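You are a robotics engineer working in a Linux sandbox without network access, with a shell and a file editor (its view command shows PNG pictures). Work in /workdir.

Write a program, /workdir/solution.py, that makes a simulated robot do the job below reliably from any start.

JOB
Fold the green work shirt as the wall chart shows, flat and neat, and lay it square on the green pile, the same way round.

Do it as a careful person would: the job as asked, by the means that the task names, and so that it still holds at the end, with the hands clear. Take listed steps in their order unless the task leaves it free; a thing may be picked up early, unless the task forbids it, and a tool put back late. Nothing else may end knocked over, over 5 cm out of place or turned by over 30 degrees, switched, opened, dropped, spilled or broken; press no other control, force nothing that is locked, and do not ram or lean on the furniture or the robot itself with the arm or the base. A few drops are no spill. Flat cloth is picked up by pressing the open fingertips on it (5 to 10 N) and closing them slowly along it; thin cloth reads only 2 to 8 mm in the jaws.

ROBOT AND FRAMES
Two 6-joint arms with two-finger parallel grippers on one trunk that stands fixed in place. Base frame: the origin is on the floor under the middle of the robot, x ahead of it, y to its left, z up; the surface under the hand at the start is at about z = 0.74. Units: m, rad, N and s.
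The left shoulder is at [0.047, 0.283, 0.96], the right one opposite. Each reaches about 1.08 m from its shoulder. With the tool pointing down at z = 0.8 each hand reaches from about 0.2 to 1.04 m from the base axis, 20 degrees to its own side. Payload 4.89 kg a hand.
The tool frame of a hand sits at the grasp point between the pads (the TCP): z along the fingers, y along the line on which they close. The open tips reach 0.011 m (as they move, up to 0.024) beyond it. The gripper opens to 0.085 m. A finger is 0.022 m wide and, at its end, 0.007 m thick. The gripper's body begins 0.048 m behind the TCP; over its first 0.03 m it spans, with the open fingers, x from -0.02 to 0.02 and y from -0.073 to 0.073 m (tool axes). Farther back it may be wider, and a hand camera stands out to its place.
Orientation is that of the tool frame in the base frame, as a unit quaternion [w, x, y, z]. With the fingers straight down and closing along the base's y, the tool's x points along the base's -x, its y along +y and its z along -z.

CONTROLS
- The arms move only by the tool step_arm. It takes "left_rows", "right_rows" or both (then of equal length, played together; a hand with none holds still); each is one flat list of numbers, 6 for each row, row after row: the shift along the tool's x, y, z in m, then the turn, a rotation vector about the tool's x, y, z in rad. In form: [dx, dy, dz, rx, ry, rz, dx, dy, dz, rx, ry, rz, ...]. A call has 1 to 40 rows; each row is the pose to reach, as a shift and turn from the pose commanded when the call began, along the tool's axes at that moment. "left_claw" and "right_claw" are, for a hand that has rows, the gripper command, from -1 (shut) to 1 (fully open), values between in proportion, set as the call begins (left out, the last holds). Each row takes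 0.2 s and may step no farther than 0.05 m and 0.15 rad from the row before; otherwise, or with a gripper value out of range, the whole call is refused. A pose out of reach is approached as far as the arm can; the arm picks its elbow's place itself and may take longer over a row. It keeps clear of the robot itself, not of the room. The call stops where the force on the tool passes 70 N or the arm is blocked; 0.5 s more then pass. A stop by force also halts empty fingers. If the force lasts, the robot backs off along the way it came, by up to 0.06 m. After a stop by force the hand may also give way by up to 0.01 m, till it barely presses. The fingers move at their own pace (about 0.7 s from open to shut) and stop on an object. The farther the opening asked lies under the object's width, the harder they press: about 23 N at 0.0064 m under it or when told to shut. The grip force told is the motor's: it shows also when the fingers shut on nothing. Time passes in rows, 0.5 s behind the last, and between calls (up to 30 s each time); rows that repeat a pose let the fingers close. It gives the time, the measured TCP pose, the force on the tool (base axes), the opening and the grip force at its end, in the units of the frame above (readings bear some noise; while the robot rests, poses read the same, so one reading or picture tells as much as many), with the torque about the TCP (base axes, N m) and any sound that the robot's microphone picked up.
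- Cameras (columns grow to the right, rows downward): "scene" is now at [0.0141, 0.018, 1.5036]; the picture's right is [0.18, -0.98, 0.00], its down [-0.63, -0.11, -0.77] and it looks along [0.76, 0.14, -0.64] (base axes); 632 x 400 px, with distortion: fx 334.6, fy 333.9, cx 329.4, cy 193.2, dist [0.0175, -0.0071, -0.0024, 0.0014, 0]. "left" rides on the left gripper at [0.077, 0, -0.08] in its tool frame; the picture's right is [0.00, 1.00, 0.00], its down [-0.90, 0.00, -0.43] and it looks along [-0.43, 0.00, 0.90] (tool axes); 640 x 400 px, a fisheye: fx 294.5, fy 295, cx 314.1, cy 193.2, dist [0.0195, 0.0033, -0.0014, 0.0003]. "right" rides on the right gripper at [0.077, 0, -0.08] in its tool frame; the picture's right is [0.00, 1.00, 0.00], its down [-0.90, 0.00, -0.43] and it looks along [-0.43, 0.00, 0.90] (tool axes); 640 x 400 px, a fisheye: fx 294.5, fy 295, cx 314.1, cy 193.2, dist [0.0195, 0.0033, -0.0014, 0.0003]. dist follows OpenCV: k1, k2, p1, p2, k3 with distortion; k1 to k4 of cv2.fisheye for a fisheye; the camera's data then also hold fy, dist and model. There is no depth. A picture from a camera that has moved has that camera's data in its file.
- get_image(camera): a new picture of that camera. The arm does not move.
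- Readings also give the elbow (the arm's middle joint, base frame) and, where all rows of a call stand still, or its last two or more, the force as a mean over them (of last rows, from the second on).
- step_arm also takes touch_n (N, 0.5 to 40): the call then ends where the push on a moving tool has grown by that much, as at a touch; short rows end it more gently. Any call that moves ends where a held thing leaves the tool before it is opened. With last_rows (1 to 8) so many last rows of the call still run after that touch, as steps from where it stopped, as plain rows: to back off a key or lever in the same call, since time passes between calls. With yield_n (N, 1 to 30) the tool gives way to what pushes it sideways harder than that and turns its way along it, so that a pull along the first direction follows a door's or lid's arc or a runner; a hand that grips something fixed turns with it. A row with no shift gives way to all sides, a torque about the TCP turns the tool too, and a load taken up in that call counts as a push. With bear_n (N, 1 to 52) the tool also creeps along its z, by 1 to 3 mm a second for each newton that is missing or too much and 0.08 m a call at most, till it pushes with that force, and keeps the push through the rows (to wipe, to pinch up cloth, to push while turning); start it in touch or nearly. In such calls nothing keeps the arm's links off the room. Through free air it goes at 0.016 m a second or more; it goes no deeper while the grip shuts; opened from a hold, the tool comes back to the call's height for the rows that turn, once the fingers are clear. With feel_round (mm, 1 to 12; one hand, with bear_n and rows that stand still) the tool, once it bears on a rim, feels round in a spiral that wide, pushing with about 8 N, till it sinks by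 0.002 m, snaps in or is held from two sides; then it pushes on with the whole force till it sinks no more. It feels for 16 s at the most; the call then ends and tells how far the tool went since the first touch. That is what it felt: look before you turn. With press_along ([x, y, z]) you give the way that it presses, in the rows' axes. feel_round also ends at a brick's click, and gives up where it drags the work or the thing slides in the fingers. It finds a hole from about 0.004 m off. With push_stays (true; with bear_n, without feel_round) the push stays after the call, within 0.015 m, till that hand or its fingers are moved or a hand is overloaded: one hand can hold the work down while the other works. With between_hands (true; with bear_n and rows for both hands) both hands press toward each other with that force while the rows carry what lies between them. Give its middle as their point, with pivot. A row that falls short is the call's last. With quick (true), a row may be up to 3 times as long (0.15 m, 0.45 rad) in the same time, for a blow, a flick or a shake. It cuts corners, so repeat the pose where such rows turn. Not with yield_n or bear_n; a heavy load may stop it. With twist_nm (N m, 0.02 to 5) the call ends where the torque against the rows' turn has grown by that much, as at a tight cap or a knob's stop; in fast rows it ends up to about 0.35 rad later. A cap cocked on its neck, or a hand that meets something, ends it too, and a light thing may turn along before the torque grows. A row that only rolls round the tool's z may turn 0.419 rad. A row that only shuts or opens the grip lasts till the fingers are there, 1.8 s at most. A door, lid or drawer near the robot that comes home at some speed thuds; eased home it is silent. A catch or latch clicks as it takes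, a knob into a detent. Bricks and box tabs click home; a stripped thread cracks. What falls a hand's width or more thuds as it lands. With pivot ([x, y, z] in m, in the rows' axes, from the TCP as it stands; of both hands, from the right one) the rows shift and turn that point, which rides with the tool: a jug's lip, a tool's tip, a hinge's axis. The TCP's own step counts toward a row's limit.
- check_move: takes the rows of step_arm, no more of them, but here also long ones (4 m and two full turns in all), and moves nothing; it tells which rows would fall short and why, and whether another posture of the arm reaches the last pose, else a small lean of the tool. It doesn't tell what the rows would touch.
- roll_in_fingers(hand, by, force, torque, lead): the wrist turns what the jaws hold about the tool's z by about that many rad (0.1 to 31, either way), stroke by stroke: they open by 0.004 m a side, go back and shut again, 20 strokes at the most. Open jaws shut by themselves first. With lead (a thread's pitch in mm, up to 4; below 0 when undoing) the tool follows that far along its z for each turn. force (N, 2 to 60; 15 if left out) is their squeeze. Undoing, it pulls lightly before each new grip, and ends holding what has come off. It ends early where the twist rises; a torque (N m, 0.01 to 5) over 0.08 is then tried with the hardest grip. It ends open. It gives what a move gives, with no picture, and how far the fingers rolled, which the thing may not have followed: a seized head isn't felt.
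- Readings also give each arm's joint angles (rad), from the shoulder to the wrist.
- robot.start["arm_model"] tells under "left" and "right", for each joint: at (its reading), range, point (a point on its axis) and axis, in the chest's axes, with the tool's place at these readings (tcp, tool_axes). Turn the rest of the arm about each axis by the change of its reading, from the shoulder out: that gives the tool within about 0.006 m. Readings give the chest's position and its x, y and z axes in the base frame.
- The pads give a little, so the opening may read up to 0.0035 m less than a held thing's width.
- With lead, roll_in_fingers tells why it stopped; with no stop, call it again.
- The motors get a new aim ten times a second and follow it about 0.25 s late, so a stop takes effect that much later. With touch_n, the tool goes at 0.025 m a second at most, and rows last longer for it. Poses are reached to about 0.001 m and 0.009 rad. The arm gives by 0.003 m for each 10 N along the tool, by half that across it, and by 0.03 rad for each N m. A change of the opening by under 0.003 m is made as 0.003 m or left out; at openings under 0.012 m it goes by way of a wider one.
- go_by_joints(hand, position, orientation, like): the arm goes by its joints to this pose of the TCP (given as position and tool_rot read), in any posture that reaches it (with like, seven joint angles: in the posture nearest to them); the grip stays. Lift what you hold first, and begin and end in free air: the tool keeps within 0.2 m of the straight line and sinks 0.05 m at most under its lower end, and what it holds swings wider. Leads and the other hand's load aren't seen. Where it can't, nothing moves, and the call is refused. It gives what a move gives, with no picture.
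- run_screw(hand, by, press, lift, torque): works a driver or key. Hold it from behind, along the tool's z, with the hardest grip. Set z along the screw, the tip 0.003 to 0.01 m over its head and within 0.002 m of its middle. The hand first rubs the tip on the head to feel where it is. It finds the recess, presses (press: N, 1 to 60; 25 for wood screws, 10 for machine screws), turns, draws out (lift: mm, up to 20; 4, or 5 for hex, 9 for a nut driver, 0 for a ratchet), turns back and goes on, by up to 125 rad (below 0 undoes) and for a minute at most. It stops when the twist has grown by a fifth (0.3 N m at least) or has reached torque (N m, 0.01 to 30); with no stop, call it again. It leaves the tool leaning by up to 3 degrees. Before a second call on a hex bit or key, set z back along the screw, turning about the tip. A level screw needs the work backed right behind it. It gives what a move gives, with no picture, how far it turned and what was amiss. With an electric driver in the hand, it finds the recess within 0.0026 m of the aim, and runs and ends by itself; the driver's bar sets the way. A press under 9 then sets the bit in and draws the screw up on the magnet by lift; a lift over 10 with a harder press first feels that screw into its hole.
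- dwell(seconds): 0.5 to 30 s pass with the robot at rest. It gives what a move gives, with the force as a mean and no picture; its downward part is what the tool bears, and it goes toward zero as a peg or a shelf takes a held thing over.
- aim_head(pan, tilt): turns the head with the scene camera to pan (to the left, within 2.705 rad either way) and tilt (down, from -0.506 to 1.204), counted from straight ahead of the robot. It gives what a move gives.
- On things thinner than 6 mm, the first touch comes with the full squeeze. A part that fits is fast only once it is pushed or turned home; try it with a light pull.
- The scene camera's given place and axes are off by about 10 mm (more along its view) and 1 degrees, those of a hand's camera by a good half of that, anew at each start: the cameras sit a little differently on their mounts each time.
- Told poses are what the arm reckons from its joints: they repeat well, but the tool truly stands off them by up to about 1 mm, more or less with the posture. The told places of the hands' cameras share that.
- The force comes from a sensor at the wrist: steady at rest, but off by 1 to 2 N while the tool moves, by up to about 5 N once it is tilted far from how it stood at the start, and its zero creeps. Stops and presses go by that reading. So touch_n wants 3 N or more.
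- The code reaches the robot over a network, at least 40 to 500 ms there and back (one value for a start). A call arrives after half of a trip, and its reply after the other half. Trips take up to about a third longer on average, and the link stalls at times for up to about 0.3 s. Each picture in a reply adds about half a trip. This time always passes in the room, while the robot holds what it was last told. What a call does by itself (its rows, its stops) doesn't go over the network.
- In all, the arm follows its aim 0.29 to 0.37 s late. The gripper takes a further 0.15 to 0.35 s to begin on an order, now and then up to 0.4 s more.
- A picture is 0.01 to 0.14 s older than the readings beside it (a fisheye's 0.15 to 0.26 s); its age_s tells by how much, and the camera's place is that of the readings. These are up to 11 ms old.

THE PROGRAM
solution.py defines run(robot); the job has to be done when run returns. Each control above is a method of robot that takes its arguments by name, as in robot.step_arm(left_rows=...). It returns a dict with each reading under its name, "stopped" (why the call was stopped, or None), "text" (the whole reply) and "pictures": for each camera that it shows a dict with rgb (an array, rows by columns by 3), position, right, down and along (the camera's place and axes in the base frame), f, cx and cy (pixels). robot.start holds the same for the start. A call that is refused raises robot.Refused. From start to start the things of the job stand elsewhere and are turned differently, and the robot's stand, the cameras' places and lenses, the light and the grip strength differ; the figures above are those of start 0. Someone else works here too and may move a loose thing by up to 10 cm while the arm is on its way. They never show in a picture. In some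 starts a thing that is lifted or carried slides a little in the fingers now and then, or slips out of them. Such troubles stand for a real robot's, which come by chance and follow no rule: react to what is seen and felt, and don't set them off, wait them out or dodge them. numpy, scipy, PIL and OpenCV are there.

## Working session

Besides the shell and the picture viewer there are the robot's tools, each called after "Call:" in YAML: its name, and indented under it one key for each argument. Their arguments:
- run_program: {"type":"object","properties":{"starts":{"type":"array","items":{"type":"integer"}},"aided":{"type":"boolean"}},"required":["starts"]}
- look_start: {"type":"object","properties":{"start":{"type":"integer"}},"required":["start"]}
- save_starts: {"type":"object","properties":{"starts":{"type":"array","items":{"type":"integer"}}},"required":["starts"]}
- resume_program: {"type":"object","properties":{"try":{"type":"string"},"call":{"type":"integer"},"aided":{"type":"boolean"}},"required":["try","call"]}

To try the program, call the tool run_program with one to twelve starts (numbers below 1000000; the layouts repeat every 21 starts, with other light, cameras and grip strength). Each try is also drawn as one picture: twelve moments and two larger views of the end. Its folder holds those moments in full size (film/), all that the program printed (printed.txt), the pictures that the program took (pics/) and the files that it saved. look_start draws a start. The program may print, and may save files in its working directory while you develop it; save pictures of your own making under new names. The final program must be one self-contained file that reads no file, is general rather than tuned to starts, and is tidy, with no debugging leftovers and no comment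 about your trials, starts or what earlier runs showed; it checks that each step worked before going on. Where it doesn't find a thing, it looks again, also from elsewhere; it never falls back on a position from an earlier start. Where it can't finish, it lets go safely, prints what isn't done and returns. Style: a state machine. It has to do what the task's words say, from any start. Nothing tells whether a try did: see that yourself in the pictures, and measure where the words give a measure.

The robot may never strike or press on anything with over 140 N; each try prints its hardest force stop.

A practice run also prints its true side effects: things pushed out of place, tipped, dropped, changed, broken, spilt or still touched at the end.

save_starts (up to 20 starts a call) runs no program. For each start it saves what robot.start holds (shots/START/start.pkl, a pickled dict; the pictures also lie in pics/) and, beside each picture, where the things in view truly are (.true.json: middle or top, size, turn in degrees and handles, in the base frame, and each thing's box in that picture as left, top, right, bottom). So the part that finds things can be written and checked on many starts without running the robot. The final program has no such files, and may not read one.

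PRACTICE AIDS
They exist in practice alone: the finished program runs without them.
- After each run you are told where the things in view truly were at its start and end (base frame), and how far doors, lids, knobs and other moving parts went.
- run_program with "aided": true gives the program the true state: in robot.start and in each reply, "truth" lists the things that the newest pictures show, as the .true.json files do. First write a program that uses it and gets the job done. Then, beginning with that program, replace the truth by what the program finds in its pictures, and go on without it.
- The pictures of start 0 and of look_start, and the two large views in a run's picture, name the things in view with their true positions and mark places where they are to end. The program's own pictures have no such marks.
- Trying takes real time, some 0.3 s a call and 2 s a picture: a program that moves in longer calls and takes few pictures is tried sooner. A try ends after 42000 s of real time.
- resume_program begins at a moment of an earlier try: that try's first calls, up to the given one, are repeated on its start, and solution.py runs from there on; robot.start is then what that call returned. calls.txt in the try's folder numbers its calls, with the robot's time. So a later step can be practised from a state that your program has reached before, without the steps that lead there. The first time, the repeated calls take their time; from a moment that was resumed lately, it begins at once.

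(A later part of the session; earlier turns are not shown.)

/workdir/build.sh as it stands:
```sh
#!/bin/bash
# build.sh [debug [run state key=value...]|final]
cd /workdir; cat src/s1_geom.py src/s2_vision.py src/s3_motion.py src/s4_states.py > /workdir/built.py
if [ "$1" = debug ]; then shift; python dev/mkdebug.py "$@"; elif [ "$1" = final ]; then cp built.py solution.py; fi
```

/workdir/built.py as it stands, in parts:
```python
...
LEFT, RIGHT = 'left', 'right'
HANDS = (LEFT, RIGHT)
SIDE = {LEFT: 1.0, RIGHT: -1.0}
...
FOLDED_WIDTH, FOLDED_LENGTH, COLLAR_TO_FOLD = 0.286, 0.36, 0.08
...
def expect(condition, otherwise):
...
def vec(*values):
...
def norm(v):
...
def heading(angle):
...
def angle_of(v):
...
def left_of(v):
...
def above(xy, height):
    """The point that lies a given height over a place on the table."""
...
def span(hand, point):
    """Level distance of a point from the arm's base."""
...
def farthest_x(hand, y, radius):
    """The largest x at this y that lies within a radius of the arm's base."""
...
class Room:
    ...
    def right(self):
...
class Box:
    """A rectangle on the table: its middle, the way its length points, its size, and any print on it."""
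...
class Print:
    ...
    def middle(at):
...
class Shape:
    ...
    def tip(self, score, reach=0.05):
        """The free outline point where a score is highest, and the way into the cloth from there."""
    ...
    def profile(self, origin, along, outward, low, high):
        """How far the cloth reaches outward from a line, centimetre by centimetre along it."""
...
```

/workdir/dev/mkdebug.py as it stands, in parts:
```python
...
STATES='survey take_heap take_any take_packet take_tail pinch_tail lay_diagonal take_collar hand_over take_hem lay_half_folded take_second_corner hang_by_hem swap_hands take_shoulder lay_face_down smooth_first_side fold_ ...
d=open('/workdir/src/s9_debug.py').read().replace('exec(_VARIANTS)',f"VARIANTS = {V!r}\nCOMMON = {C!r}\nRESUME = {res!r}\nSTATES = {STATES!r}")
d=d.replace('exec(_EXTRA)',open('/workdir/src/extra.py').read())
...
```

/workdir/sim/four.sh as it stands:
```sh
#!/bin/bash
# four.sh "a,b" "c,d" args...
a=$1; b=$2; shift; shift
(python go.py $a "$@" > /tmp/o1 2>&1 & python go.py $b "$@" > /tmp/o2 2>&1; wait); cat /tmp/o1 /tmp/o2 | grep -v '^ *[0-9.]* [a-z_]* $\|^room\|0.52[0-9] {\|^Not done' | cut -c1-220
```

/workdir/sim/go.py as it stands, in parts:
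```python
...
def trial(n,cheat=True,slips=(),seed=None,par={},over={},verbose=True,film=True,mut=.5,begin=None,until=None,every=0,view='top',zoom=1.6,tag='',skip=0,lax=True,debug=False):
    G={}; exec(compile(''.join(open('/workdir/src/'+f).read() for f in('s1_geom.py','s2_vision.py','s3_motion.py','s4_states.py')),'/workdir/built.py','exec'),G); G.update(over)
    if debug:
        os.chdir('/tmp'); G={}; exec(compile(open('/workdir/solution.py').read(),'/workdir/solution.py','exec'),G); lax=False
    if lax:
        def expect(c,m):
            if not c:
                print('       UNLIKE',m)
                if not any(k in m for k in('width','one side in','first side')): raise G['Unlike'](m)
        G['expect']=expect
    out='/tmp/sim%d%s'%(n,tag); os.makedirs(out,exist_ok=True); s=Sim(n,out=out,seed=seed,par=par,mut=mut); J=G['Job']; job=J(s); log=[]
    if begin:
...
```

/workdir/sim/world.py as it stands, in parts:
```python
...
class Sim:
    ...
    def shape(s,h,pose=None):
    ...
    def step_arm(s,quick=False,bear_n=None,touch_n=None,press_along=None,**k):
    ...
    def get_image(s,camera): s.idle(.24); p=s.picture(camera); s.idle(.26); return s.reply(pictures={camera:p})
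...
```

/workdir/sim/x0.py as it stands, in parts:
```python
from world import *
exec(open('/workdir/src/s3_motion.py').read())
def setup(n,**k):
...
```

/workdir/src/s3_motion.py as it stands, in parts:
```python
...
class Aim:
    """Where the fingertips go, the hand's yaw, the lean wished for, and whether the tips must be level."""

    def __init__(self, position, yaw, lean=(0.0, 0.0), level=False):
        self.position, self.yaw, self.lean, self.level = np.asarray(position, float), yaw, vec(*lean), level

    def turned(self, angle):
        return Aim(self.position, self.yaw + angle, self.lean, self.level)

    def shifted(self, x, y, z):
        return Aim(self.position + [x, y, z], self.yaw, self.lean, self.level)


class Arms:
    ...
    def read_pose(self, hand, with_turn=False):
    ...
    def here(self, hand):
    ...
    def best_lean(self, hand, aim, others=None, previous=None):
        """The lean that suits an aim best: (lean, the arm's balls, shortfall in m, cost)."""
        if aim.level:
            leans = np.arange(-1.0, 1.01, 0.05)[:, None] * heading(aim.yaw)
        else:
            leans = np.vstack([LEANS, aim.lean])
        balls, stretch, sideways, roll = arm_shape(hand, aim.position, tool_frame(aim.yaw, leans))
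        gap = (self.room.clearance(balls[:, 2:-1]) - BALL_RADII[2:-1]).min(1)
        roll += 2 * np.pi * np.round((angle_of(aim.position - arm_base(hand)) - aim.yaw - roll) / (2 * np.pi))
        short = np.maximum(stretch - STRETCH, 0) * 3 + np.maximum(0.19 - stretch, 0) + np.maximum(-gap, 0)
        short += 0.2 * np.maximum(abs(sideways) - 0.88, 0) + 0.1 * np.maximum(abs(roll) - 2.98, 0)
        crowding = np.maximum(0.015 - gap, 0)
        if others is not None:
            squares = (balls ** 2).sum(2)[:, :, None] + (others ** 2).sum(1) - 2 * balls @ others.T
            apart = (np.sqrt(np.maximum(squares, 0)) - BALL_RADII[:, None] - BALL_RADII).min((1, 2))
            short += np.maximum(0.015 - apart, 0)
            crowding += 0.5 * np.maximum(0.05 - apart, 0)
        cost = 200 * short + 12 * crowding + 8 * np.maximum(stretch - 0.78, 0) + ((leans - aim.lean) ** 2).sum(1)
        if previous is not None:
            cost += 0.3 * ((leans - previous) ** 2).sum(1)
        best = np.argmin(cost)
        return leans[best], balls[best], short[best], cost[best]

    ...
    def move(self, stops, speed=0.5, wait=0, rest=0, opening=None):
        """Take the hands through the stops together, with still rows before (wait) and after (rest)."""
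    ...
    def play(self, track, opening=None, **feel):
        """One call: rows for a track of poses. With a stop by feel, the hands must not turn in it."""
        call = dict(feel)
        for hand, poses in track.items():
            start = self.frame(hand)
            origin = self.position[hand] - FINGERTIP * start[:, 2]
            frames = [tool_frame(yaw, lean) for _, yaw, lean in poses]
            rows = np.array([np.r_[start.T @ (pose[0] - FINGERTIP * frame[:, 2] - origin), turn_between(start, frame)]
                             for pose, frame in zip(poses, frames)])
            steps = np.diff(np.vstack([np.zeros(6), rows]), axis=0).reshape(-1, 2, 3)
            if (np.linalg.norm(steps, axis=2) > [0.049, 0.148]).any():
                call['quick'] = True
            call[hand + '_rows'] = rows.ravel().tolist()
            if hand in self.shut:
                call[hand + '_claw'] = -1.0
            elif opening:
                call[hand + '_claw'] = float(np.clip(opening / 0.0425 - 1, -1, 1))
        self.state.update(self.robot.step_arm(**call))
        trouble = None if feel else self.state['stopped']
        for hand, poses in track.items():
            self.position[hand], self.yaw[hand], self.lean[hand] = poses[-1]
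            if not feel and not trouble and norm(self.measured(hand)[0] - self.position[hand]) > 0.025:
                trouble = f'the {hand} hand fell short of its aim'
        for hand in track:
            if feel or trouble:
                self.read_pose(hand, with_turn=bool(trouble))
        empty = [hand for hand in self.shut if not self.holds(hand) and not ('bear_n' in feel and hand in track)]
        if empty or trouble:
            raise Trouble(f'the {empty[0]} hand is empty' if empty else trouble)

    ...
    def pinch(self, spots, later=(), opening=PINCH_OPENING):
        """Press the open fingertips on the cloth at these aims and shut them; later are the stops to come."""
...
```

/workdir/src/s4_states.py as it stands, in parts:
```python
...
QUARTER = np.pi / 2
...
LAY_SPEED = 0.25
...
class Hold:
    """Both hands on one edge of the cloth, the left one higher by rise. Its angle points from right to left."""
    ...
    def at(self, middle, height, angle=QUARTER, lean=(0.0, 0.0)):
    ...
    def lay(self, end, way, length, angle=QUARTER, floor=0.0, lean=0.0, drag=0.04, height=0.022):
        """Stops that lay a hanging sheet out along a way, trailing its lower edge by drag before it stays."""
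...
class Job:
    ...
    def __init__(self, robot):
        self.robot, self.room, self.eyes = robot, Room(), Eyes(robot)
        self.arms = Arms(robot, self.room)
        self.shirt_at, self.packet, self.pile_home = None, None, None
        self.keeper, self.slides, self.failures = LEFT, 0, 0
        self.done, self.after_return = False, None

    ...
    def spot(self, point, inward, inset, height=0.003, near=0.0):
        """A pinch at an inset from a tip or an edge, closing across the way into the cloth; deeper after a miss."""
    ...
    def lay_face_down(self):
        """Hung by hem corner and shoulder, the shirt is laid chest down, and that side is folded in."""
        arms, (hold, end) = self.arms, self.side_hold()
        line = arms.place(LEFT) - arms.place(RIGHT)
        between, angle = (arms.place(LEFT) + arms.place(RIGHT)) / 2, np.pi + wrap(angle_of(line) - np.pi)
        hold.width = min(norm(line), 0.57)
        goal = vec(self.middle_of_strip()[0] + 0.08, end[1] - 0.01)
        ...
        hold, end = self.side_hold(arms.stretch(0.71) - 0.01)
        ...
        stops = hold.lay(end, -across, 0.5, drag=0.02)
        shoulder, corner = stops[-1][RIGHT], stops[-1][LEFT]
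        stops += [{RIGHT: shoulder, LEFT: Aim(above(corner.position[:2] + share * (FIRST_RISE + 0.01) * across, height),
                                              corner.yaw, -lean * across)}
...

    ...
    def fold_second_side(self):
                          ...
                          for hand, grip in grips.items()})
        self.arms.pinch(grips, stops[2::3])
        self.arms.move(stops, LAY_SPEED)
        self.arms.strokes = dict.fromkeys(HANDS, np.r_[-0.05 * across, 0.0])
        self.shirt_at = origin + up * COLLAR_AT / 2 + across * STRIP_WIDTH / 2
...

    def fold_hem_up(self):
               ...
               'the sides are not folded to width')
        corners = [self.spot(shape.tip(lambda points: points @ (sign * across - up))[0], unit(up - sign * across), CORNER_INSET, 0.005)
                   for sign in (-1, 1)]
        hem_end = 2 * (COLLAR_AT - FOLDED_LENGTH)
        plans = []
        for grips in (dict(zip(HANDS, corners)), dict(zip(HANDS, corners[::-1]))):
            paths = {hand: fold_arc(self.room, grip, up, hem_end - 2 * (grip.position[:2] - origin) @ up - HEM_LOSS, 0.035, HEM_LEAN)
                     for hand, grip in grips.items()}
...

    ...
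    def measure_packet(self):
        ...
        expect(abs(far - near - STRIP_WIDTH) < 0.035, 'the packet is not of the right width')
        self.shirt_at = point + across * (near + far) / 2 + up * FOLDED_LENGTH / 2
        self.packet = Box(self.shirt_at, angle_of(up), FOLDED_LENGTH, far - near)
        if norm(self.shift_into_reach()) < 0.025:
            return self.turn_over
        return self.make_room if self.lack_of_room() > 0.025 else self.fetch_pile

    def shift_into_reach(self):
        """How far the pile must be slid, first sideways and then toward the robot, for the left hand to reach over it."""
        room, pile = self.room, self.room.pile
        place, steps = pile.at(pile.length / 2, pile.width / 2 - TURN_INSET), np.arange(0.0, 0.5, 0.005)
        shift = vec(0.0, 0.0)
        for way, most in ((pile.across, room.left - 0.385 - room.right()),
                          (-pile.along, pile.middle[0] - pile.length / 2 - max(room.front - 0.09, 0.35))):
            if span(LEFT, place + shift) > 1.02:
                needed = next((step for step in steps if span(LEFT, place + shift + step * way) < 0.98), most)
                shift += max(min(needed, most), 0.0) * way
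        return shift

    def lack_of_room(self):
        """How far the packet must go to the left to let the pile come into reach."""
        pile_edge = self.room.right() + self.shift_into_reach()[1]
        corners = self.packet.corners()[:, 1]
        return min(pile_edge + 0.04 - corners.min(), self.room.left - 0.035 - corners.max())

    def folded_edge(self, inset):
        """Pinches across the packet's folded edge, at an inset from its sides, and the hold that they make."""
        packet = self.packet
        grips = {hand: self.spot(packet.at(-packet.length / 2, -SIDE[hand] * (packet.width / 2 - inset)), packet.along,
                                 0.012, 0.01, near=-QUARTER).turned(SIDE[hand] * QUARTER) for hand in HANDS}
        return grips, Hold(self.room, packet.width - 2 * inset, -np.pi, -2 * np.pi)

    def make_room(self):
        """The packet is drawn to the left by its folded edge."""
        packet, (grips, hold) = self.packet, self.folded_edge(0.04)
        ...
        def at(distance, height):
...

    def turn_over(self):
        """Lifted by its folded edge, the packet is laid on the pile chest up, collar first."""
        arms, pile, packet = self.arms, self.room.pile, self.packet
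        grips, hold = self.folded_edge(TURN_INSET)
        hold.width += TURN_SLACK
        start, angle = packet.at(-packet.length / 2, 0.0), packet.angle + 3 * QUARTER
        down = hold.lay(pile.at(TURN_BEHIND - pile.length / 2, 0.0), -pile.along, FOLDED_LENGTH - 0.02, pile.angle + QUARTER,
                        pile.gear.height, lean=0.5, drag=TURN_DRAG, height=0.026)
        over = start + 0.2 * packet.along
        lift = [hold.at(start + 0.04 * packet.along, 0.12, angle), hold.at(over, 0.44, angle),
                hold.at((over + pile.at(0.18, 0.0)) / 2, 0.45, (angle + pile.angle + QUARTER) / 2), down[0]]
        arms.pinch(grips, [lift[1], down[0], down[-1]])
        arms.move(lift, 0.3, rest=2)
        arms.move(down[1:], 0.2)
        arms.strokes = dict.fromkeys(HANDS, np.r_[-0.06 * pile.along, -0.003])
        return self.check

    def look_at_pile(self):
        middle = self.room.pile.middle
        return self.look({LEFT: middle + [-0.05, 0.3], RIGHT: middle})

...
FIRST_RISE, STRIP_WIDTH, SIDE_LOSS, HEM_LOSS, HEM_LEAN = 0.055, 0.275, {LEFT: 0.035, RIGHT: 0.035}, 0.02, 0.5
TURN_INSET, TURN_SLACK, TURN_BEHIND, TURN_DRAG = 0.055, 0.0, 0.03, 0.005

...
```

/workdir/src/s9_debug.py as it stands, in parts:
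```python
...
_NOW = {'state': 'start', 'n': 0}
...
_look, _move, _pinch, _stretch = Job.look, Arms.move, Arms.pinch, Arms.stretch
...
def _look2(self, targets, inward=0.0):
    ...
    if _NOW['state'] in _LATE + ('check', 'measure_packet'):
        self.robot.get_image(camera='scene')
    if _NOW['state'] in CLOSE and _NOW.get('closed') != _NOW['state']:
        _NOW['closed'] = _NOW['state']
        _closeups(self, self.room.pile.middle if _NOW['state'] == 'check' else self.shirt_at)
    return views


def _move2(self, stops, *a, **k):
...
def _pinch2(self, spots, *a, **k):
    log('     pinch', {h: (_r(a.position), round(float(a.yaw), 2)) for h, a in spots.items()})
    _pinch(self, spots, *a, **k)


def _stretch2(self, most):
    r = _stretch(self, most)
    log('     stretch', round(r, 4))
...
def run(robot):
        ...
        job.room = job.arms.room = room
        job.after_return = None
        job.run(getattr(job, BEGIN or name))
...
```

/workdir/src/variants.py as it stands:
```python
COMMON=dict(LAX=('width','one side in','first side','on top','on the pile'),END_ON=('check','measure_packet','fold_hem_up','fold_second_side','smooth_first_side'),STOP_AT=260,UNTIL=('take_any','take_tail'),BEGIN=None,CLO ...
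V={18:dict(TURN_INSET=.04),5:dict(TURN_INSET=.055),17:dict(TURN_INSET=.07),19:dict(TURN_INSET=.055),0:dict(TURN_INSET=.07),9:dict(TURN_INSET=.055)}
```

View /workdir/pics/a.png

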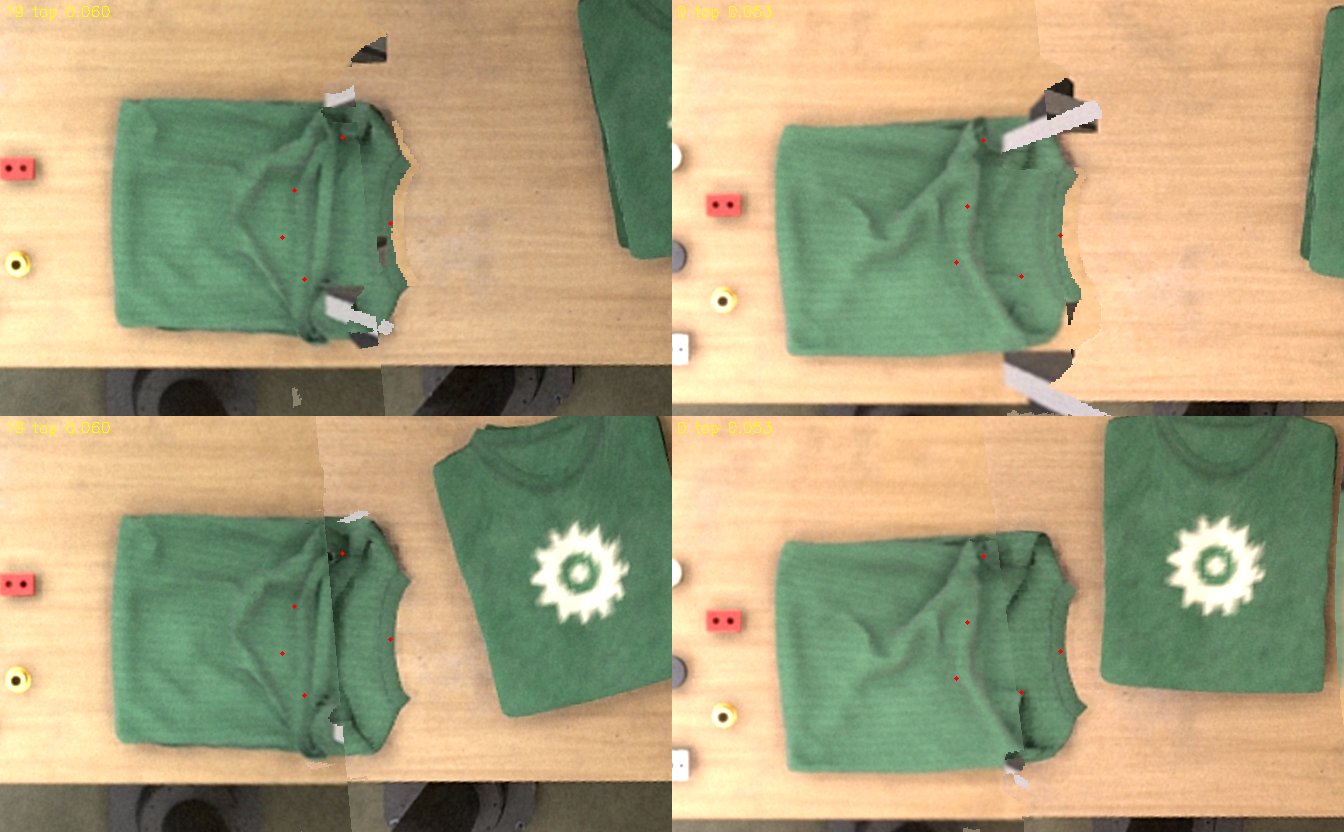

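```bash
cd /workdir && cp -r src dev/src_008 && python - <<'E'
p='/workdir/src/s3_motion.py'; s=open(p).read()
s=s.replace("""            leans = np.arange(-1.0, 1.01, 0.05)[:, None] * heading(aim.yaw)
""","""            closing = left_of(heading(aim.yaw))
            leans = np.arange(-1.0, 1.01, 0.05)[:, None] * heading(aim.yaw) + (aim.lean @ closing) * closing
""")
s=s.replace('''the lean wished for, and whether the tips must be level."""''','''the lean wished for, and whether it must be kept along the jaws."""''')
s=s.replace("""        self.state.update(self.robot.step_arm(**call))
        trouble = None if feel else self.state['stopped']
""","""        self.state.update(self.robot.step_arm(**call))
        trouble = None if feel else self.state['stopped']
        if trouble and 'left the tool' in trouble and not self.shut:
            for hand in track:
                self.read_pose(hand, with_turn=True)
            return self.move([{hand: Aim(*poses[-1]) for hand, poses in track.items()}], 0.3, opening=opening)
""")
open(p,'w').write(s)
p='/workdir/src/s4_states.py'; s=open(p).read()
s=s.replace("""        shoulder, corner = stops[-1][RIGHT], stops[-1][LEFT]
""","""        for aim in (stop[LEFT] for stop in stops):
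            aim.position[0] = min(aim.position[0], farthest_x(LEFT, aim.position[1], 1.0))
        shoulder, corner = stops[-1][RIGHT], stops[-1][LEFT]
""")
a=s.index("        corners = [self.spot(shape.tip(lambda points: points @ (sign"); b=s.index("        plans = []")
s=s[:a]+"""        corners = [self.spot(shape.tip(lambda points: points @ (sign * across - up))[0] - sign * HEM_GRIP[0] * across,
                             up, HEM_GRIP[1], 0.005).turned(QUARTER) for sign in (-1, 1)]
        hem_end = HEM_END
"""+s[b:]
s=s.replace("- HEM_LOSS, 0.035, HEM_LEAN)","- HEM_LOSS, HEM_H, HEM_LEAN)")
s=s.replace("""        arms.pinch(grips, stops[2::3])
        arms.move([{hand: arms.here(hand).shifted(0, 0, 0.05) for hand in HANDS}, *stops], LAY_SPEED)
""","""        arms.pinch(grips, stops[2::3], HEM_GRIP[2])
        arms.move([{hand: arms.here(hand).shifted(0, 0, 0.05) for hand in HANDS}, *stops], LAY_SPEED)
        arms.strokes = dict.fromkeys(HANDS, np.r_[HEM_STROKE[0] * up, HEM_STROKE[1]])
""")
a=s.index("        self.shirt_at = point + across * (near + far) / 2"); b=s.index("    def folded_edge")
s=s[:a]+'''        self.shirt_at = point + across * (near + far) / 2 + up * FOLDED_LENGTH / 2
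        self.packet = Box(self.shirt_at, angle_of(up), FOLDED_LENGTH, far - near)
        if self.lack_of_room() > 0.015:
            return self.make_room
        if norm(self.shift_into_reach()) > 0.025:
            return self.fetch_pile
        self.shoulders = {}
        for hand in HANDS:
            aside = self.packet.at(0.0, -SIDE[hand] * (self.packet.width / 2 - SH_GRIP[0]))
            rim = shape.profile(aside, across, up, -0.01, 0.011)[:, 1]
            expect(len(rim) and 0.12 < np.median(rim) < 0.19, 'the shoulders do not lie flat')
            self.shoulders[hand] = aside + np.median(rim) * up
        return self.turn_over

    def shift_into_reach(self):
        """How far the pile must be slid, first sideways and then toward the robot, for the left hand to reach over it."""
        room, pile = self.room, self.room.pile
        place, steps = pile.at(pile.length / 2, pile.width / 2 - 0.03), np.arange(0.0, 0.5, 0.005)
        shift = vec(0.0, 0.0)
        for way, most in ((pile.across, room.left - 0.43 - room.right()),
                          (-pile.along, pile.middle[0] - pile.length / 2 - max(room.front - 0.09, 0.35))):
            if span(LEFT, place + shift) > 1.02:
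                needed = next((step for step in steps if span(LEFT, place + shift + step * way) < 0.98), most)
                shift += max(min(needed, most), 0.0) * way
        return shift

    def lack_of_room(self):
        """How far the packet must go to the left to lie clear of the pile, once that is within reach."""
        pile_edge = self.room.right() + self.shift_into_reach()[1]
        corners = self.packet.corners()[:, 1]
        return min(pile_edge + 0.05 - corners.min(), self.room.left - 0.035 - corners.max())

'''+s[b:]
a=s.index("    def turn_over(self):"); b=s.index("    def look_at_pile")
s=s[:a]+'''    def turn_over(self):
        """Lifted by shoulders and hem together, the packet is laid on the pile chest up, its fold first."""
        arms, pile, packet = self.arms, self.room.pile, self.packet
        grips = {hand: Aim(above(point - SH_GRIP[1] * packet.along, 0.007), packet.angle + QUARTER, -SH_TILT * packet.along, True)
                 for hand, point in self.shoulders.items()}
        line = grips[LEFT].position[:2] - grips[RIGHT].position[:2]
        hold, angle = Hold(self.room, norm(line) + TURN_SLACK, -np.pi, -np.pi), packet.angle + 3 * QUARTER
        start = grips[RIGHT].position[:2] + line / 2
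        down = hold.lay(pile.at(TURN_END, 0.0), pile.along, TURN_LENGTH, pile.angle + QUARTER,
                        pile.gear.height, lean=TURN_LEAN, drag=TURN_DRAG, height=TURN_H)
        over = start - 0.26 * packet.along
        lift = [hold.at(start - 0.03 * packet.along, 0.12, angle), hold.at(over, 0.39, angle),
                hold.at((over + pile.at(-0.18, 0.0)) / 2, 0.4, (angle + pile.angle + QUARTER) / 2), down[0]]
        arms.pinch(grips, [lift[1], down[0], down[-1]], SH_GRIP[2])
        arms.move(lift, 0.3, rest=2)
        arms.move(down[1:], 0.2)
        arms.strokes = dict.fromkeys(HANDS, np.r_[TURN_STROKE[0] * pile.along, TURN_STROKE[1]])
        return self.check

'''+s[b:]
s=s.replace("self.shirt_at, self.packet, self.pile_home = None, None, None","self.shirt_at, self.packet, self.shoulders, self.pile_home = None, None, None, None")
s=s.replace("TURN_INSET, TURN_SLACK, TURN_BEHIND, TURN_DRAG = 0.055, 0.0, 0.03, 0.005","""HEM_GRIP, HEM_END, HEM_H, HEM_STROKE = (0.028, 0.014, 0.04), 0.622, 0.03, (0.06, -0.004)
SH_GRIP, SH_TILT = (0.03, 0.02, 0.05), 0.15
TURN_SLACK, TURN_END, TURN_LENGTH, TURN_DRAG, TURN_LEAN, TURN_H, TURN_STROKE = 0.0, 0.10, 0.285, 0.005, 0.4, 0.026, (0.08, -0.003)""")
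open(p,'w').write(s)
E
cd sim && ./four.sh "17,18" "19,9" "over={'FIRST_RISE':.09,'MOST_FAILURES':0}" | grep -v "stretch\|smooth_first\|fold_second_side -\|fold_hem_up -"
```

```text
       UNLIKE the shirt does not lie face down with one side in
       UNLIKE the shoulders do not lie flat
measure_packet: the shoulders do not lie flat
17 return_pile BAD up=0 size 282x304 fill 0.85 edges(n,f,r,l) [-123.   83. -434.  439.] yaw -103.8 collar 322 bump 73 t=135 rub 0.003 home [0. 0.] wall 15 []
       UNLIKE the shoulders do not lie flat
measure_packet: the shoulders do not lie flat
18 return_pile BAD up=0 size 284x338 fill 0.91 edges(n,f,r,l) [  59. -122. -373.  420.] yaw -91.9 collar 251 bump 70 t=135 rub 0.0 home [0. 0.] wall 15 []
       UNLIKE the shoulders do not lie flat
measure_packet: the shoulders do not lie flat
19 return_pile BAD up=0 size 283x348 fill 0.93 edges(n,f,r,l) [  16.  -64. -567.  647.] yaw -104.9 collar 452 bump 67 t=163 rub 0.0 home [-0.001  0.004] wall 18 []
take_heap: the cloth is out of reach
9 return_pile BAD up=0 size 187x341 fill 0.74 edges(n,f,r,l) [-107.   52. -500.  457.] yaw 75.2 collar 585 bump 75 t=14 rub 0.0 home [0. 0.] wall 2 []
```

```bash
cd /workdir/sim && sed -i "s/'one side in','first side')/'one side in','first side','shoulders do')/" go.py && ./four.sh "17,18,2" "19,1,5" "over={'FIRST_RISE':.09,'MOST_FAILURES':0}" | grep -v "stretch\|smooth_first\|fold_second_side -\|fold_hem_up -"
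```

```text
       UNLIKE the shirt does not lie face down with one side in
       UNLIKE the shoulders do not lie flat
       UNLIKE the shoulders do not lie flat
 132.5 turn_over -214..190(203) -190..119(216) -119..143(253) -119..166(267) -142..190(263) len 315 top 75
 146.9 check BAD up=1 size 259x267 fill 0.85 edges(n,f,r,l) [-52. -41.   9. -20.] yaw 20.7 collar 18 bump 33 t=147 rub 0.003 home [0. 0.]
       UNLIKE the shirt does not lie square on the pile
check: the shirt does not lie square on the pile
17 return_pile BAD up=1 size 266x269 fill 0.86 edges(n,f,r,l) [-53. -36.  10. -14.] yaw 20.5 collar 19 bump 32 t=155 rub 0.003 home [0. 0.] wall 17 []
       UNLIKE the shoulders do not lie flat
 131.9 turn_over -119..166(266) -166..166(245) -119..166(279) -142..143(267) -142..194(236) len 334 top 72
 145.4 check BAD up=1 size 274x302 fill 0.88 edges(n,f,r,l) [-70. -30.  40.  -3.] yaw 10.7 collar 1 bump 47 t=145 rub 0.0 home [0. 0.]
       UNLIKE the chest does not lie flat on top
check: the chest does not lie flat on top
18 return_pile BAD up=1 size 283x294 fill 0.88 edges(n,f,r,l) [-65. -28.  41.  -8.] yaw 10.3 collar -4 bump 50 t=153 rub 0.0 home [0. 0.] wall 18 []
       UNLIKE the shoulders do not lie flat
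 149.6 turn_over -166..143(277) -166..143(284) -119..143(247) -142..119(258) -142..194(255) len 323 top 57
 164.1 check BAD up=0 size 302x367 fill 0.77 edges(n,f,r,l) [-10. -49. -17. 105.] yaw 60.9 collar 146 bump 71 t=164 rub 0.0 home [-0.052  0.224]
       UNLIKE the chest does not lie flat on top
check: the chest does not lie flat on top
2 return_pile BAD up=0 size 305x376 fill 0.78 edges(n,f,r,l) [-10. -48. -13. 111.] yaw 59.9 collar 179 bump 75 t=186 rub 0.0 home [-0.002  0.007] wall 20 ['left REACH @119.1', 'right presses hard @176.3']
       UNLIKE the shoulders do not lie flat
 147.7 turn_over -142..143(272) -142..143(265) -190..143(271) -119..143(261) -119..143(255) len 349 top 69
 163.1 check BAD up=1 size 273x303 fill 0.94 edges(n,f,r,l) [ -9. -36.  38. -14.] yaw 21.4 collar 30 bump 18 t=163 rub 0.0 home [-0.03   0.155]
The shirt lies folded on the pile.
19 return_pile BAD up=1 size 259x323 fill 0.92 edges(n,f,r,l) [ -9. -17.  45. -42.] yaw 18.0 collar 10 bump 27 t=182 rub 0.0 home [-0.001  0.004] wall 20 []
       UNLIKE the shoulders do not lie flat
       UNLIKE the shoulders do not lie flat
 171.3 turn_over -166..119(277) -166..119(275) -166..119(272) -166..119(284) -166..119(283) len 331 top 49
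 186.7 check BAD up=1 size 248x281 fill 0.92 edges(n,f,r,l) [-65. -34.  14. -10.] yaw 16.9 collar 2 bump 25 t=187 rub 0.006 home [-0.222  0.273]
The shirt lies folded on the pile.
1 return_pile BAD up=1 size 246x280 fill 0.89 edges(n,f,r,l) [-62. -43.  14. -19.] yaw 15.7 collar -0 bump 23 t=221 rub 0.006 home [-0.001  0.007] wall 25 []
       UNLIKE the shoulders do not lie flat
       UNLIKE the shoulders do not lie flat
 131.7 turn_over -142..143(224) -142..143(282) -142..143(281) -142..143(283) -142..143(269) len 333 top 67
 145.4 check BAD up=1 size 229x299 fill 0.83 edges(n,f,r,l) [-74. -57.  10.   3.] yaw 3.8 collar -9 bump 113 t=145 rub 0.0 home [0. 0.]
       UNLIKE the shirt does not lie square on the pile
check: the shirt does not lie square on the pile
5 return_pile BAD up=1 size 249x291 fill 0.82 edges(n,f,r,l) [-28. -64.  21. -22.] yaw -0.9 collar -22 bump 65 t=153 rub 0.0 home [0. 0.] wall 18 ['left presses hard @114.6']
```

```bash
cd /workdir && sed -i "s/'on top','on the pile')/'on top','on the pile','shoulders do')/; s/CLOSE=('check',)/CLOSE=()/" src/variants.py && python - <<'E'
p='/workdir/src/s9_debug.py'; s=open(p).read()
s=s.replace("""    _pinch(self, spots, *a, **k)
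""","""    _pinch(self, spots, *a, **k)
    if _NOW['state'] in SEE:
        for h in spots:
            self.robot.get_image(camera=h)
""").replace("""        self.robot.get_image(camera='scene')


def _pinch2""","""        self.robot.get_image(camera='scene')
        if _NOW['state'] in SEE:
            for h in HANDS:
                self.robot.get_image(camera=h)


def _pinch2""")
open(p,'w').write(s)
E
sed -i "s/FORCE=None)/FORCE=None,SEE=('turn_over','fold_hem_up'))/" src/variants.py && ./build.sh debug 008_start17 fold_hem_up; grep -n "^5[6-9] \|^60 " runs/008_start17/calls.txt; grep "^#5[6-9] \|^#60 \|=== fold_hem" runs/008_start17/log.txt | cut -c1-100
```

```text
resume 008_start17 call 59
starts [18, 5, 17, 19, 0, 9]
56:56 100.5 s step_arm
57:57 103.5 s step_arm
58:58 106.4 s step_arm
59:59 106.5 s get_image
60:60 110.3 s step_arm
#56 fold_second_side step_arm rows=1 {'bear_n': 6.5} t=100.5 wall=2252 stopped=None
#57 fold_second_side step_arm rows=1 {'bear_n': 6.5, 'left_claw': -1.0, 'right_claw': -1.0} t=103.5 
#58 fold_second_side step_arm rows=11 {'left_claw': -1.0, 'right_claw': -1.0} t=106.4 wall=2443 stop
#59 fold_second_side get_image rows=0 {'camera': 'scene'} t=None wall=2447 stopped=None
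===== fold_hem_up 106.4
#60 fold_hem_up step_arm rows=11 {'quick': True, 'left_claw': 0.0588235294117645, 'right_claw': 0.05
```

Call:
resume_program:
  try: "008_start17"
  call: 59
  aided: true

```text
start 17: the program crashed; ended at 107 s after 0 calls; force stops 0; side effects: work tee is still touched; picture: runs/009_start17/film.png
truly, at the start (base frame, m): green work shirt middle [0.573, 0.043, 0.781], its own corners (two of the hem, then the upper outer ends) [[0.431, 0.058, 0.742], [0.57, 0.061, 0.741], [0.505, -0.05, 0.743], [0.489, 0.106, 0.741]], the middle of its top edge [0.712, 0.063, 0.749], 13% lying open; red clamp middle [0.45, 0.405, 0.749], turned -90.0 degrees; nylon wheel middle [0.51, 0.475, 0.75], turned -90.0 degrees; brass bushing middle [0.33, 0.405, 0.75], turned -90.0 degrees; black pulley middle [0.385, 0.475, 0.749], turned -90.0 degrees; folded green shirt middle [0.484, -0.481, 0.769], turned -82.0 degrees
truly, at the end (base frame, m): green work shirt middle [0.501, -0.036, 0.747], its own corners (two of the hem, then the upper outer ends) [[0.424, 0.338, 0.749], [0.584, 0.319, 0.761], [0.484, -0.218, 0.769], [0.557, -0.195, 0.745]], the middle of its top edge [0.496, -0.332, 0.756], 53% lying open; red clamp middle [0.45, 0.405, 0.749], turned -90.0 degrees; nylon wheel middle [0.51, 0.475, 0.75], turned -90.0 degrees; black pulley middle [0.385, 0.475, 0.749], turned -90.0 degrees; brass bushing middle [0.33, 0.405, 0.75], turned -90.0 degrees; folded green shirt middle [0.499, -0.467, 0.749], turned -85.0 degrees; folded green shirt middle [0.484, -0.481, 0.769], turned -82.0 degrees; blue box inner wall middle [0.395, 0.552, 0.741], turned to -0.0 degrees (shut 90.0, open 0.0); blue box right front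 ear middle [0.511, 0.606, 0.741], turned to -0.0 degrees (shut 90.0, open 0.0); blue box wall top middle [0.395, 0.579, 0.741], turned to -0.0 degrees (shut 90.0, open 0.0); bracket middle [0.27, 0.475, 0.749], turned -90.0 degrees; blue box front wall middle [0.395, 0.607, 0.741], turned to -0.0 degrees (shut 90.0, open 0.0); blue box right side middle [0.511, 0.718, 0.741], turned to 0.0 degrees (shut 90.0, open 0.0); blue box left front ear middle [0.279, 0.606, 0.741], turned to -0.0 degrees (shut 90.0, open 0.0)
truly, parts that move: blue box inner wall turns from 90 (shut) to 0 (open) degrees: -0 at the start, -0 to -0 on the way, -0 at the end; blue box wall top turns from 90 (shut) to 0 (open) degrees: -0 at the start, -0 to -0 on the way, -0 at the end; blue box right front ear turns from 90 (shut) to 0 (open) degrees: -0 at the start, -0 to -0 on the way, -0 at the end; blue box front wall turns from 90 (shut) to 0 (open) degrees: -0 at the start, -0 to -0 on the way, -0 at the end; blue box left front ear turns from 90 (shut) to 0 (open) degrees: -0 at the start, -0 to -0 on the way, -0 at the end; blue box right side turns from 90 (shut) to 0 (open) degrees: 0 at the start, 0 to 0 on the way, 0 at the end; blue box left side turns from 90 (shut) to 0 (open) degrees: 0 at the start, 0 to 0 on the way, 0 at the end
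Traceback (most recent call last):
  File "solution.py", line 1583, in run
    job.run(getattr(job, BEGIN or name))
    ~~~~~~~^^^^^^^^^^^^^^^^^^^^^^^^^^^^^
  File "solution.py", line 848, in run
    state = state()
  File "solution.py", line 1485, in g
    print(repr((_NOW['n'], name, _freeze(self), _freeze(self.room))), file=out)
                                 ~~~~~~~^^^^^^
  File "solution.py", line 1456, in _freeze
    return ('__obj__', type(o).__name__, {k: _freeze(v) for k, v in vars(o).items() if k not in ('robot', 'room') and not callable(v)})
                                             ~~~~~~~^^^
  File "solution.py", line 1456, in _freeze
    return ('__obj__', type(o).__name__, {k: _freeze(v) for k, v in vars(o).items() if k not in ('robot', 'room') and not callable(v)})
                                             ~~~~~~~^^^
  File "solution.py", line 1458, in _freeze
    return {k: _freeze(v) for k, v in o.items() if k not in ('pictures', 'truth', 'text', 'arm_model')}
               ~~~~~~~^^^
  File "solution.py", line 1454, in _freeze
    return ('__obj__', 'View', {'wood': o.wood.tolist()})
                                        ^^^^^^^^^^^^^
AttributeError: 'list' object has no attribute 'tolist'
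```

```bash
cd /workdir && sed -i "s/{'wood': o.wood.tolist()}/{'wood': _freeze(np.array(o.wood))}/; s/        job.after_return = None/        job.after_return = None\n        for v in job.eyes.first.values():\n            v.wood = np.array(v.wood)/" src/s9_debug.py && ./build.sh debug 008_start17 fold_hem_up && python - <<'E'
import os; os.chdir('/tmp')
G={}; exec(open('/workdir/solution.py').read(),G)
n,name,job,room=G['RESUME']; j=G['_thaw'](job); print(type(j.arms.shut),j.arms.shut,j.arms.strokes, list(j.arms.state)[:5]); print(len(repr(G['_freeze'](j))))
E
```

```text
resume 008_start17 call 59
starts [18, 5, 17, 19, 0, 9]
<class 'set'> {'left', 'right'} {'left': array([-0.04999857, -0.00037878,  0.        ]), 'right': array([-0.04999857, -0.00037878,  0.        ])} ['stopped', 'time', 'left_position', 'left_tool_rot', 'left_wrist_force']
3216
```

Call:
resume_program:
  try: "008_start17"
  call: 59
  aided: true

```text
start 17: the program ran to its end; ended at 159 s after 42 calls; force stops 0; side effects: none; picture: runs/010_start17/film.png
truly, at the start (base frame, m): green work shirt middle [0.573, 0.043, 0.781], its own corners (two of the hem, then the upper outer ends) [[0.431, 0.058, 0.742], [0.57, 0.061, 0.741], [0.505, -0.05, 0.743], [0.489, 0.106, 0.741]], the middle of its top edge [0.712, 0.063, 0.749], 13% lying open; red clamp middle [0.45, 0.405, 0.749], turned -90.0 degrees; nylon wheel middle [0.51, 0.475, 0.75], turned -90.0 degrees; brass bushing middle [0.33, 0.405, 0.75], turned -90.0 degrees; black pulley middle [0.385, 0.475, 0.749], turned -90.0 degrees; folded green shirt middle [0.484, -0.481, 0.769], turned -82.0 degrees
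truly, at the end (base frame, m): green work shirt middle [0.424, -0.421, 0.78], its own corners (two of the hem, then the upper outer ends) [[0.433, -0.241, 0.742], [0.553, -0.24, 0.742], [0.422, -0.581, 0.799], [0.328, -0.428, 0.786]], the middle of its top edge [0.591, -0.495, 0.781], 35% lying open; folded green shirt middle [0.475, -0.501, 0.769], turned -88.0 degrees; folded green shirt middle [0.495, -0.485, 0.749], turned -89.0 degrees
truly, parts that move: blue box inner wall turns from 90 (shut) to 0 (open) degrees: -0 at the start, -0 to -0 on the way, -0 at the end; blue box wall top turns from 90 (shut) to 0 (open) degrees: -0 at the start, -0 to -0 on the way, -0 at the end; blue box front wall turns from 90 (shut) to 0 (open) degrees: -0 at the start, -0 to -0 on the way, -0 at the end; blue box left front ear turns from 90 (shut) to 0 (open) degrees: -0 at the start, -0 to -0 on the way, -0 at the end; blue box right front ear turns from 90 (shut) to 0 (open) degrees: -0 at the start, -0 to -0 on the way, -0 at the end; blue box left side turns from 90 (shut) to 0 (open) degrees: 0 at the start, 0 to 0 on the way, 0 at the end; blue box right side turns from 90 (shut) to 0 (open) degrees: 0 at the start, 0 to 0 on the way, 0 at the end
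The shirt lies folded on the pile.
```

```bash
cd /workdir; ls; ls src dev runs; wc -l src/*; cd dev; python lg.py 010_start17
```

```text
build.sh
built.py
dev
pics
runs
shots
sim
solution.py
src
start0
dev:
base0.py
c1.py
c2.py
chk_pile.py
e1.py
e2.py
e3.py
fake0.py
fin.py
g1.py
hang.py
kin0.py
lg.py
mkdebug.py
mont.py
o1.py
ov.py
pm.py
reach9.py
rv.py
short.py
short2.py
src_007
src_008
stage.py
t.py
util.py
v1.py
v2.py
v3.py
vis0.py

runs:
003_start0
004_start13
004_start15
004_start3
005_start0
005_start10
005_start13
005_start14
005_start15
005_start16
005_start19
005_start3
005_start4
005_start5
005_start6
005_start7
006_start0
006_start1
006_start12
006_start13
006_start17
006_start18
006_start19
006_start20
006_start3
006_start4
006_start5
006_start8
007_start0
007_start1
007_start12
007_start13
007_start17
007_start18
007_start19
007_start20
007_start3
007_start4
007_start5
007_start8
008_start0
008_start17
008_start18
008_start19
008_start5
008_start9
009_start17
010_start17

src:
extra.py
s1_geom.py
s2_vision.py
s3_motion.py
s4_states.py
s9_debug.py
variants.py
    0 src/extra.py
  167 src/s1_geom.py
  369 src/s2_vision.py
  241 src/s3_motion.py
  614 src/s4_states.py
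  197 src/s9_debug.py
    2 src/variants.py
 1590 total

#59 106.5s r0 
===== fold_hem_up 106.4
#60 110.4s r11  |L [.4917,.1522,1.1798] F [.1,-.1,.0] w .0456 |R [.4926,-.1846,1.1799] F [-.5,-.3,-.8] w .0448 [61l] [62r] [63s]
pinch {'left': ([0.385, 0.316, 0.745], -0.01), 'right': ([0.615, 0.309, 0.745], -0.01)}
#64 113.6s r9  |L [.384,.3167,.767] F [-.6,.4,4.1] w .0408 |R [.6118,.3095,.7676] F [.0,.8,6.0] w .04
#65 115.4s r1 bear_n |L [.3846,.3161,.7686] F [.7,-2.0,7.2] w .0032 |R [.6116,.3091,.7689] F [-.5,-2.0,7.6] w .0032 [66l] [67r]
#68 119.9s r17  |L [.3828,-.2733,.7891] F [-.3,.2,.2] w .0028 |R [.6137,-.2788,.7864] F [-.2,-1.7,.6] w .0032 [69s] [70l] [71r]
===== measure_packet 119.9
#72 124.4s r14  |L [.493,-.0426,1.1808] F [.3,-.6,-.3] w .0448 |R [.4884,-.445,1.1802] F [-.3,-.4,-.5] w .0452 [73l] [74r] [75s]
===== make_room 124.4
pinch {'left': ([0.432, -0.012, 0.75], -0.16), 'right': ([0.649, -0.047, 0.75], -3.3)}
#76 127.5s r9  |L [.4329,-.0121,.7721] F [.0,.2,2.3] w .0448 |R [.6501,-.0472,.7726] F [-.9,-.4,3.3] w .0456
#77 128.4s r1 bear_n |L [.4328,-.0124,.7711] F [.2,.4,2.9] w .0448 |R [.65,-.0472,.7723] F [-1.1,-.5,4.4] w .0456
#78 130.7s r1 bear_n |L [.4338,-.0133,.7737] F [1.3,-1.7,8.5] w .0068 |R [.6504,-.0467,.7738] F [-.3,-.3,6.7] w .0064
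#79 132.3s r4  |L [.4283,.0581,.7821] F [.8,-.7,-.3] w .0056 |R [.6504,.0563,.7826] F [-1.0,.0,-.5] w .0056 [80s]
===== measure_packet 132.3
#81 137.0s r16  |L [.5127,.0176,1.1797] F [-.1,.0,-1.2] w .0448 |R [.4924,-.4267,1.1797] F [-.2,.0,-.2] w .0448 [82l] [83r] [84s]
===== turn_over 137.0
pinch {'left': ([0.408, -0.259, 0.747], -0.03), 'right': ([0.64, -0.269, 0.747], -0.03)}
#85 140.3s r9  |L [.4132,-.2624,.7672] F [-.3,.2,1.1] w .0496 |R [.6467,-.2725,.7673] F [-.9,-1.2,2.0] w .05
#86 141.2s r1 bear_n |L [.4131,-.2625,.767] F [-.5,.3,4.4] w .05 |R [.6467,-.2724,.7672] F [-1.2,-1.0,5.0] w .05
#87 143.0s r1 bear_n |L [.413,-.2617,.7677] F [.6,.9,8.1] w .0024 |R [.6476,-.2715,.7693] F [-.8,1.3,8.8] w .0044 [88l] [89r]
#90 148.8s r24  |L [.2823,-.3802,1.1042] F [1.5,-.4,-.3] w .0024 |R [.2937,-.6209,1.1081] F [-.4,1.1,-1.1] w .004 [91s] [92l] [93r]
#94 153.2s r11  |L [.5707,-.3755,.8219] F [.1,-.6,1.2] w .0024 |R [.5834,-.6078,.8211] F [-2.0,.6,-.7] w .004 [95s] [96l] [97r]
===== check 153.2
#98 158.5s r13  |L [.4247,-.2033,1.1828] F [.1,-.4,-1.1] w .0448 |R [.4763,-.5023,1.1832] F [-.4,-.8,-.8] w .0456 [99l] [100r] [101s]
UNLIKE the shirt does not lie square on the pile
===== return_pile 158.5
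```

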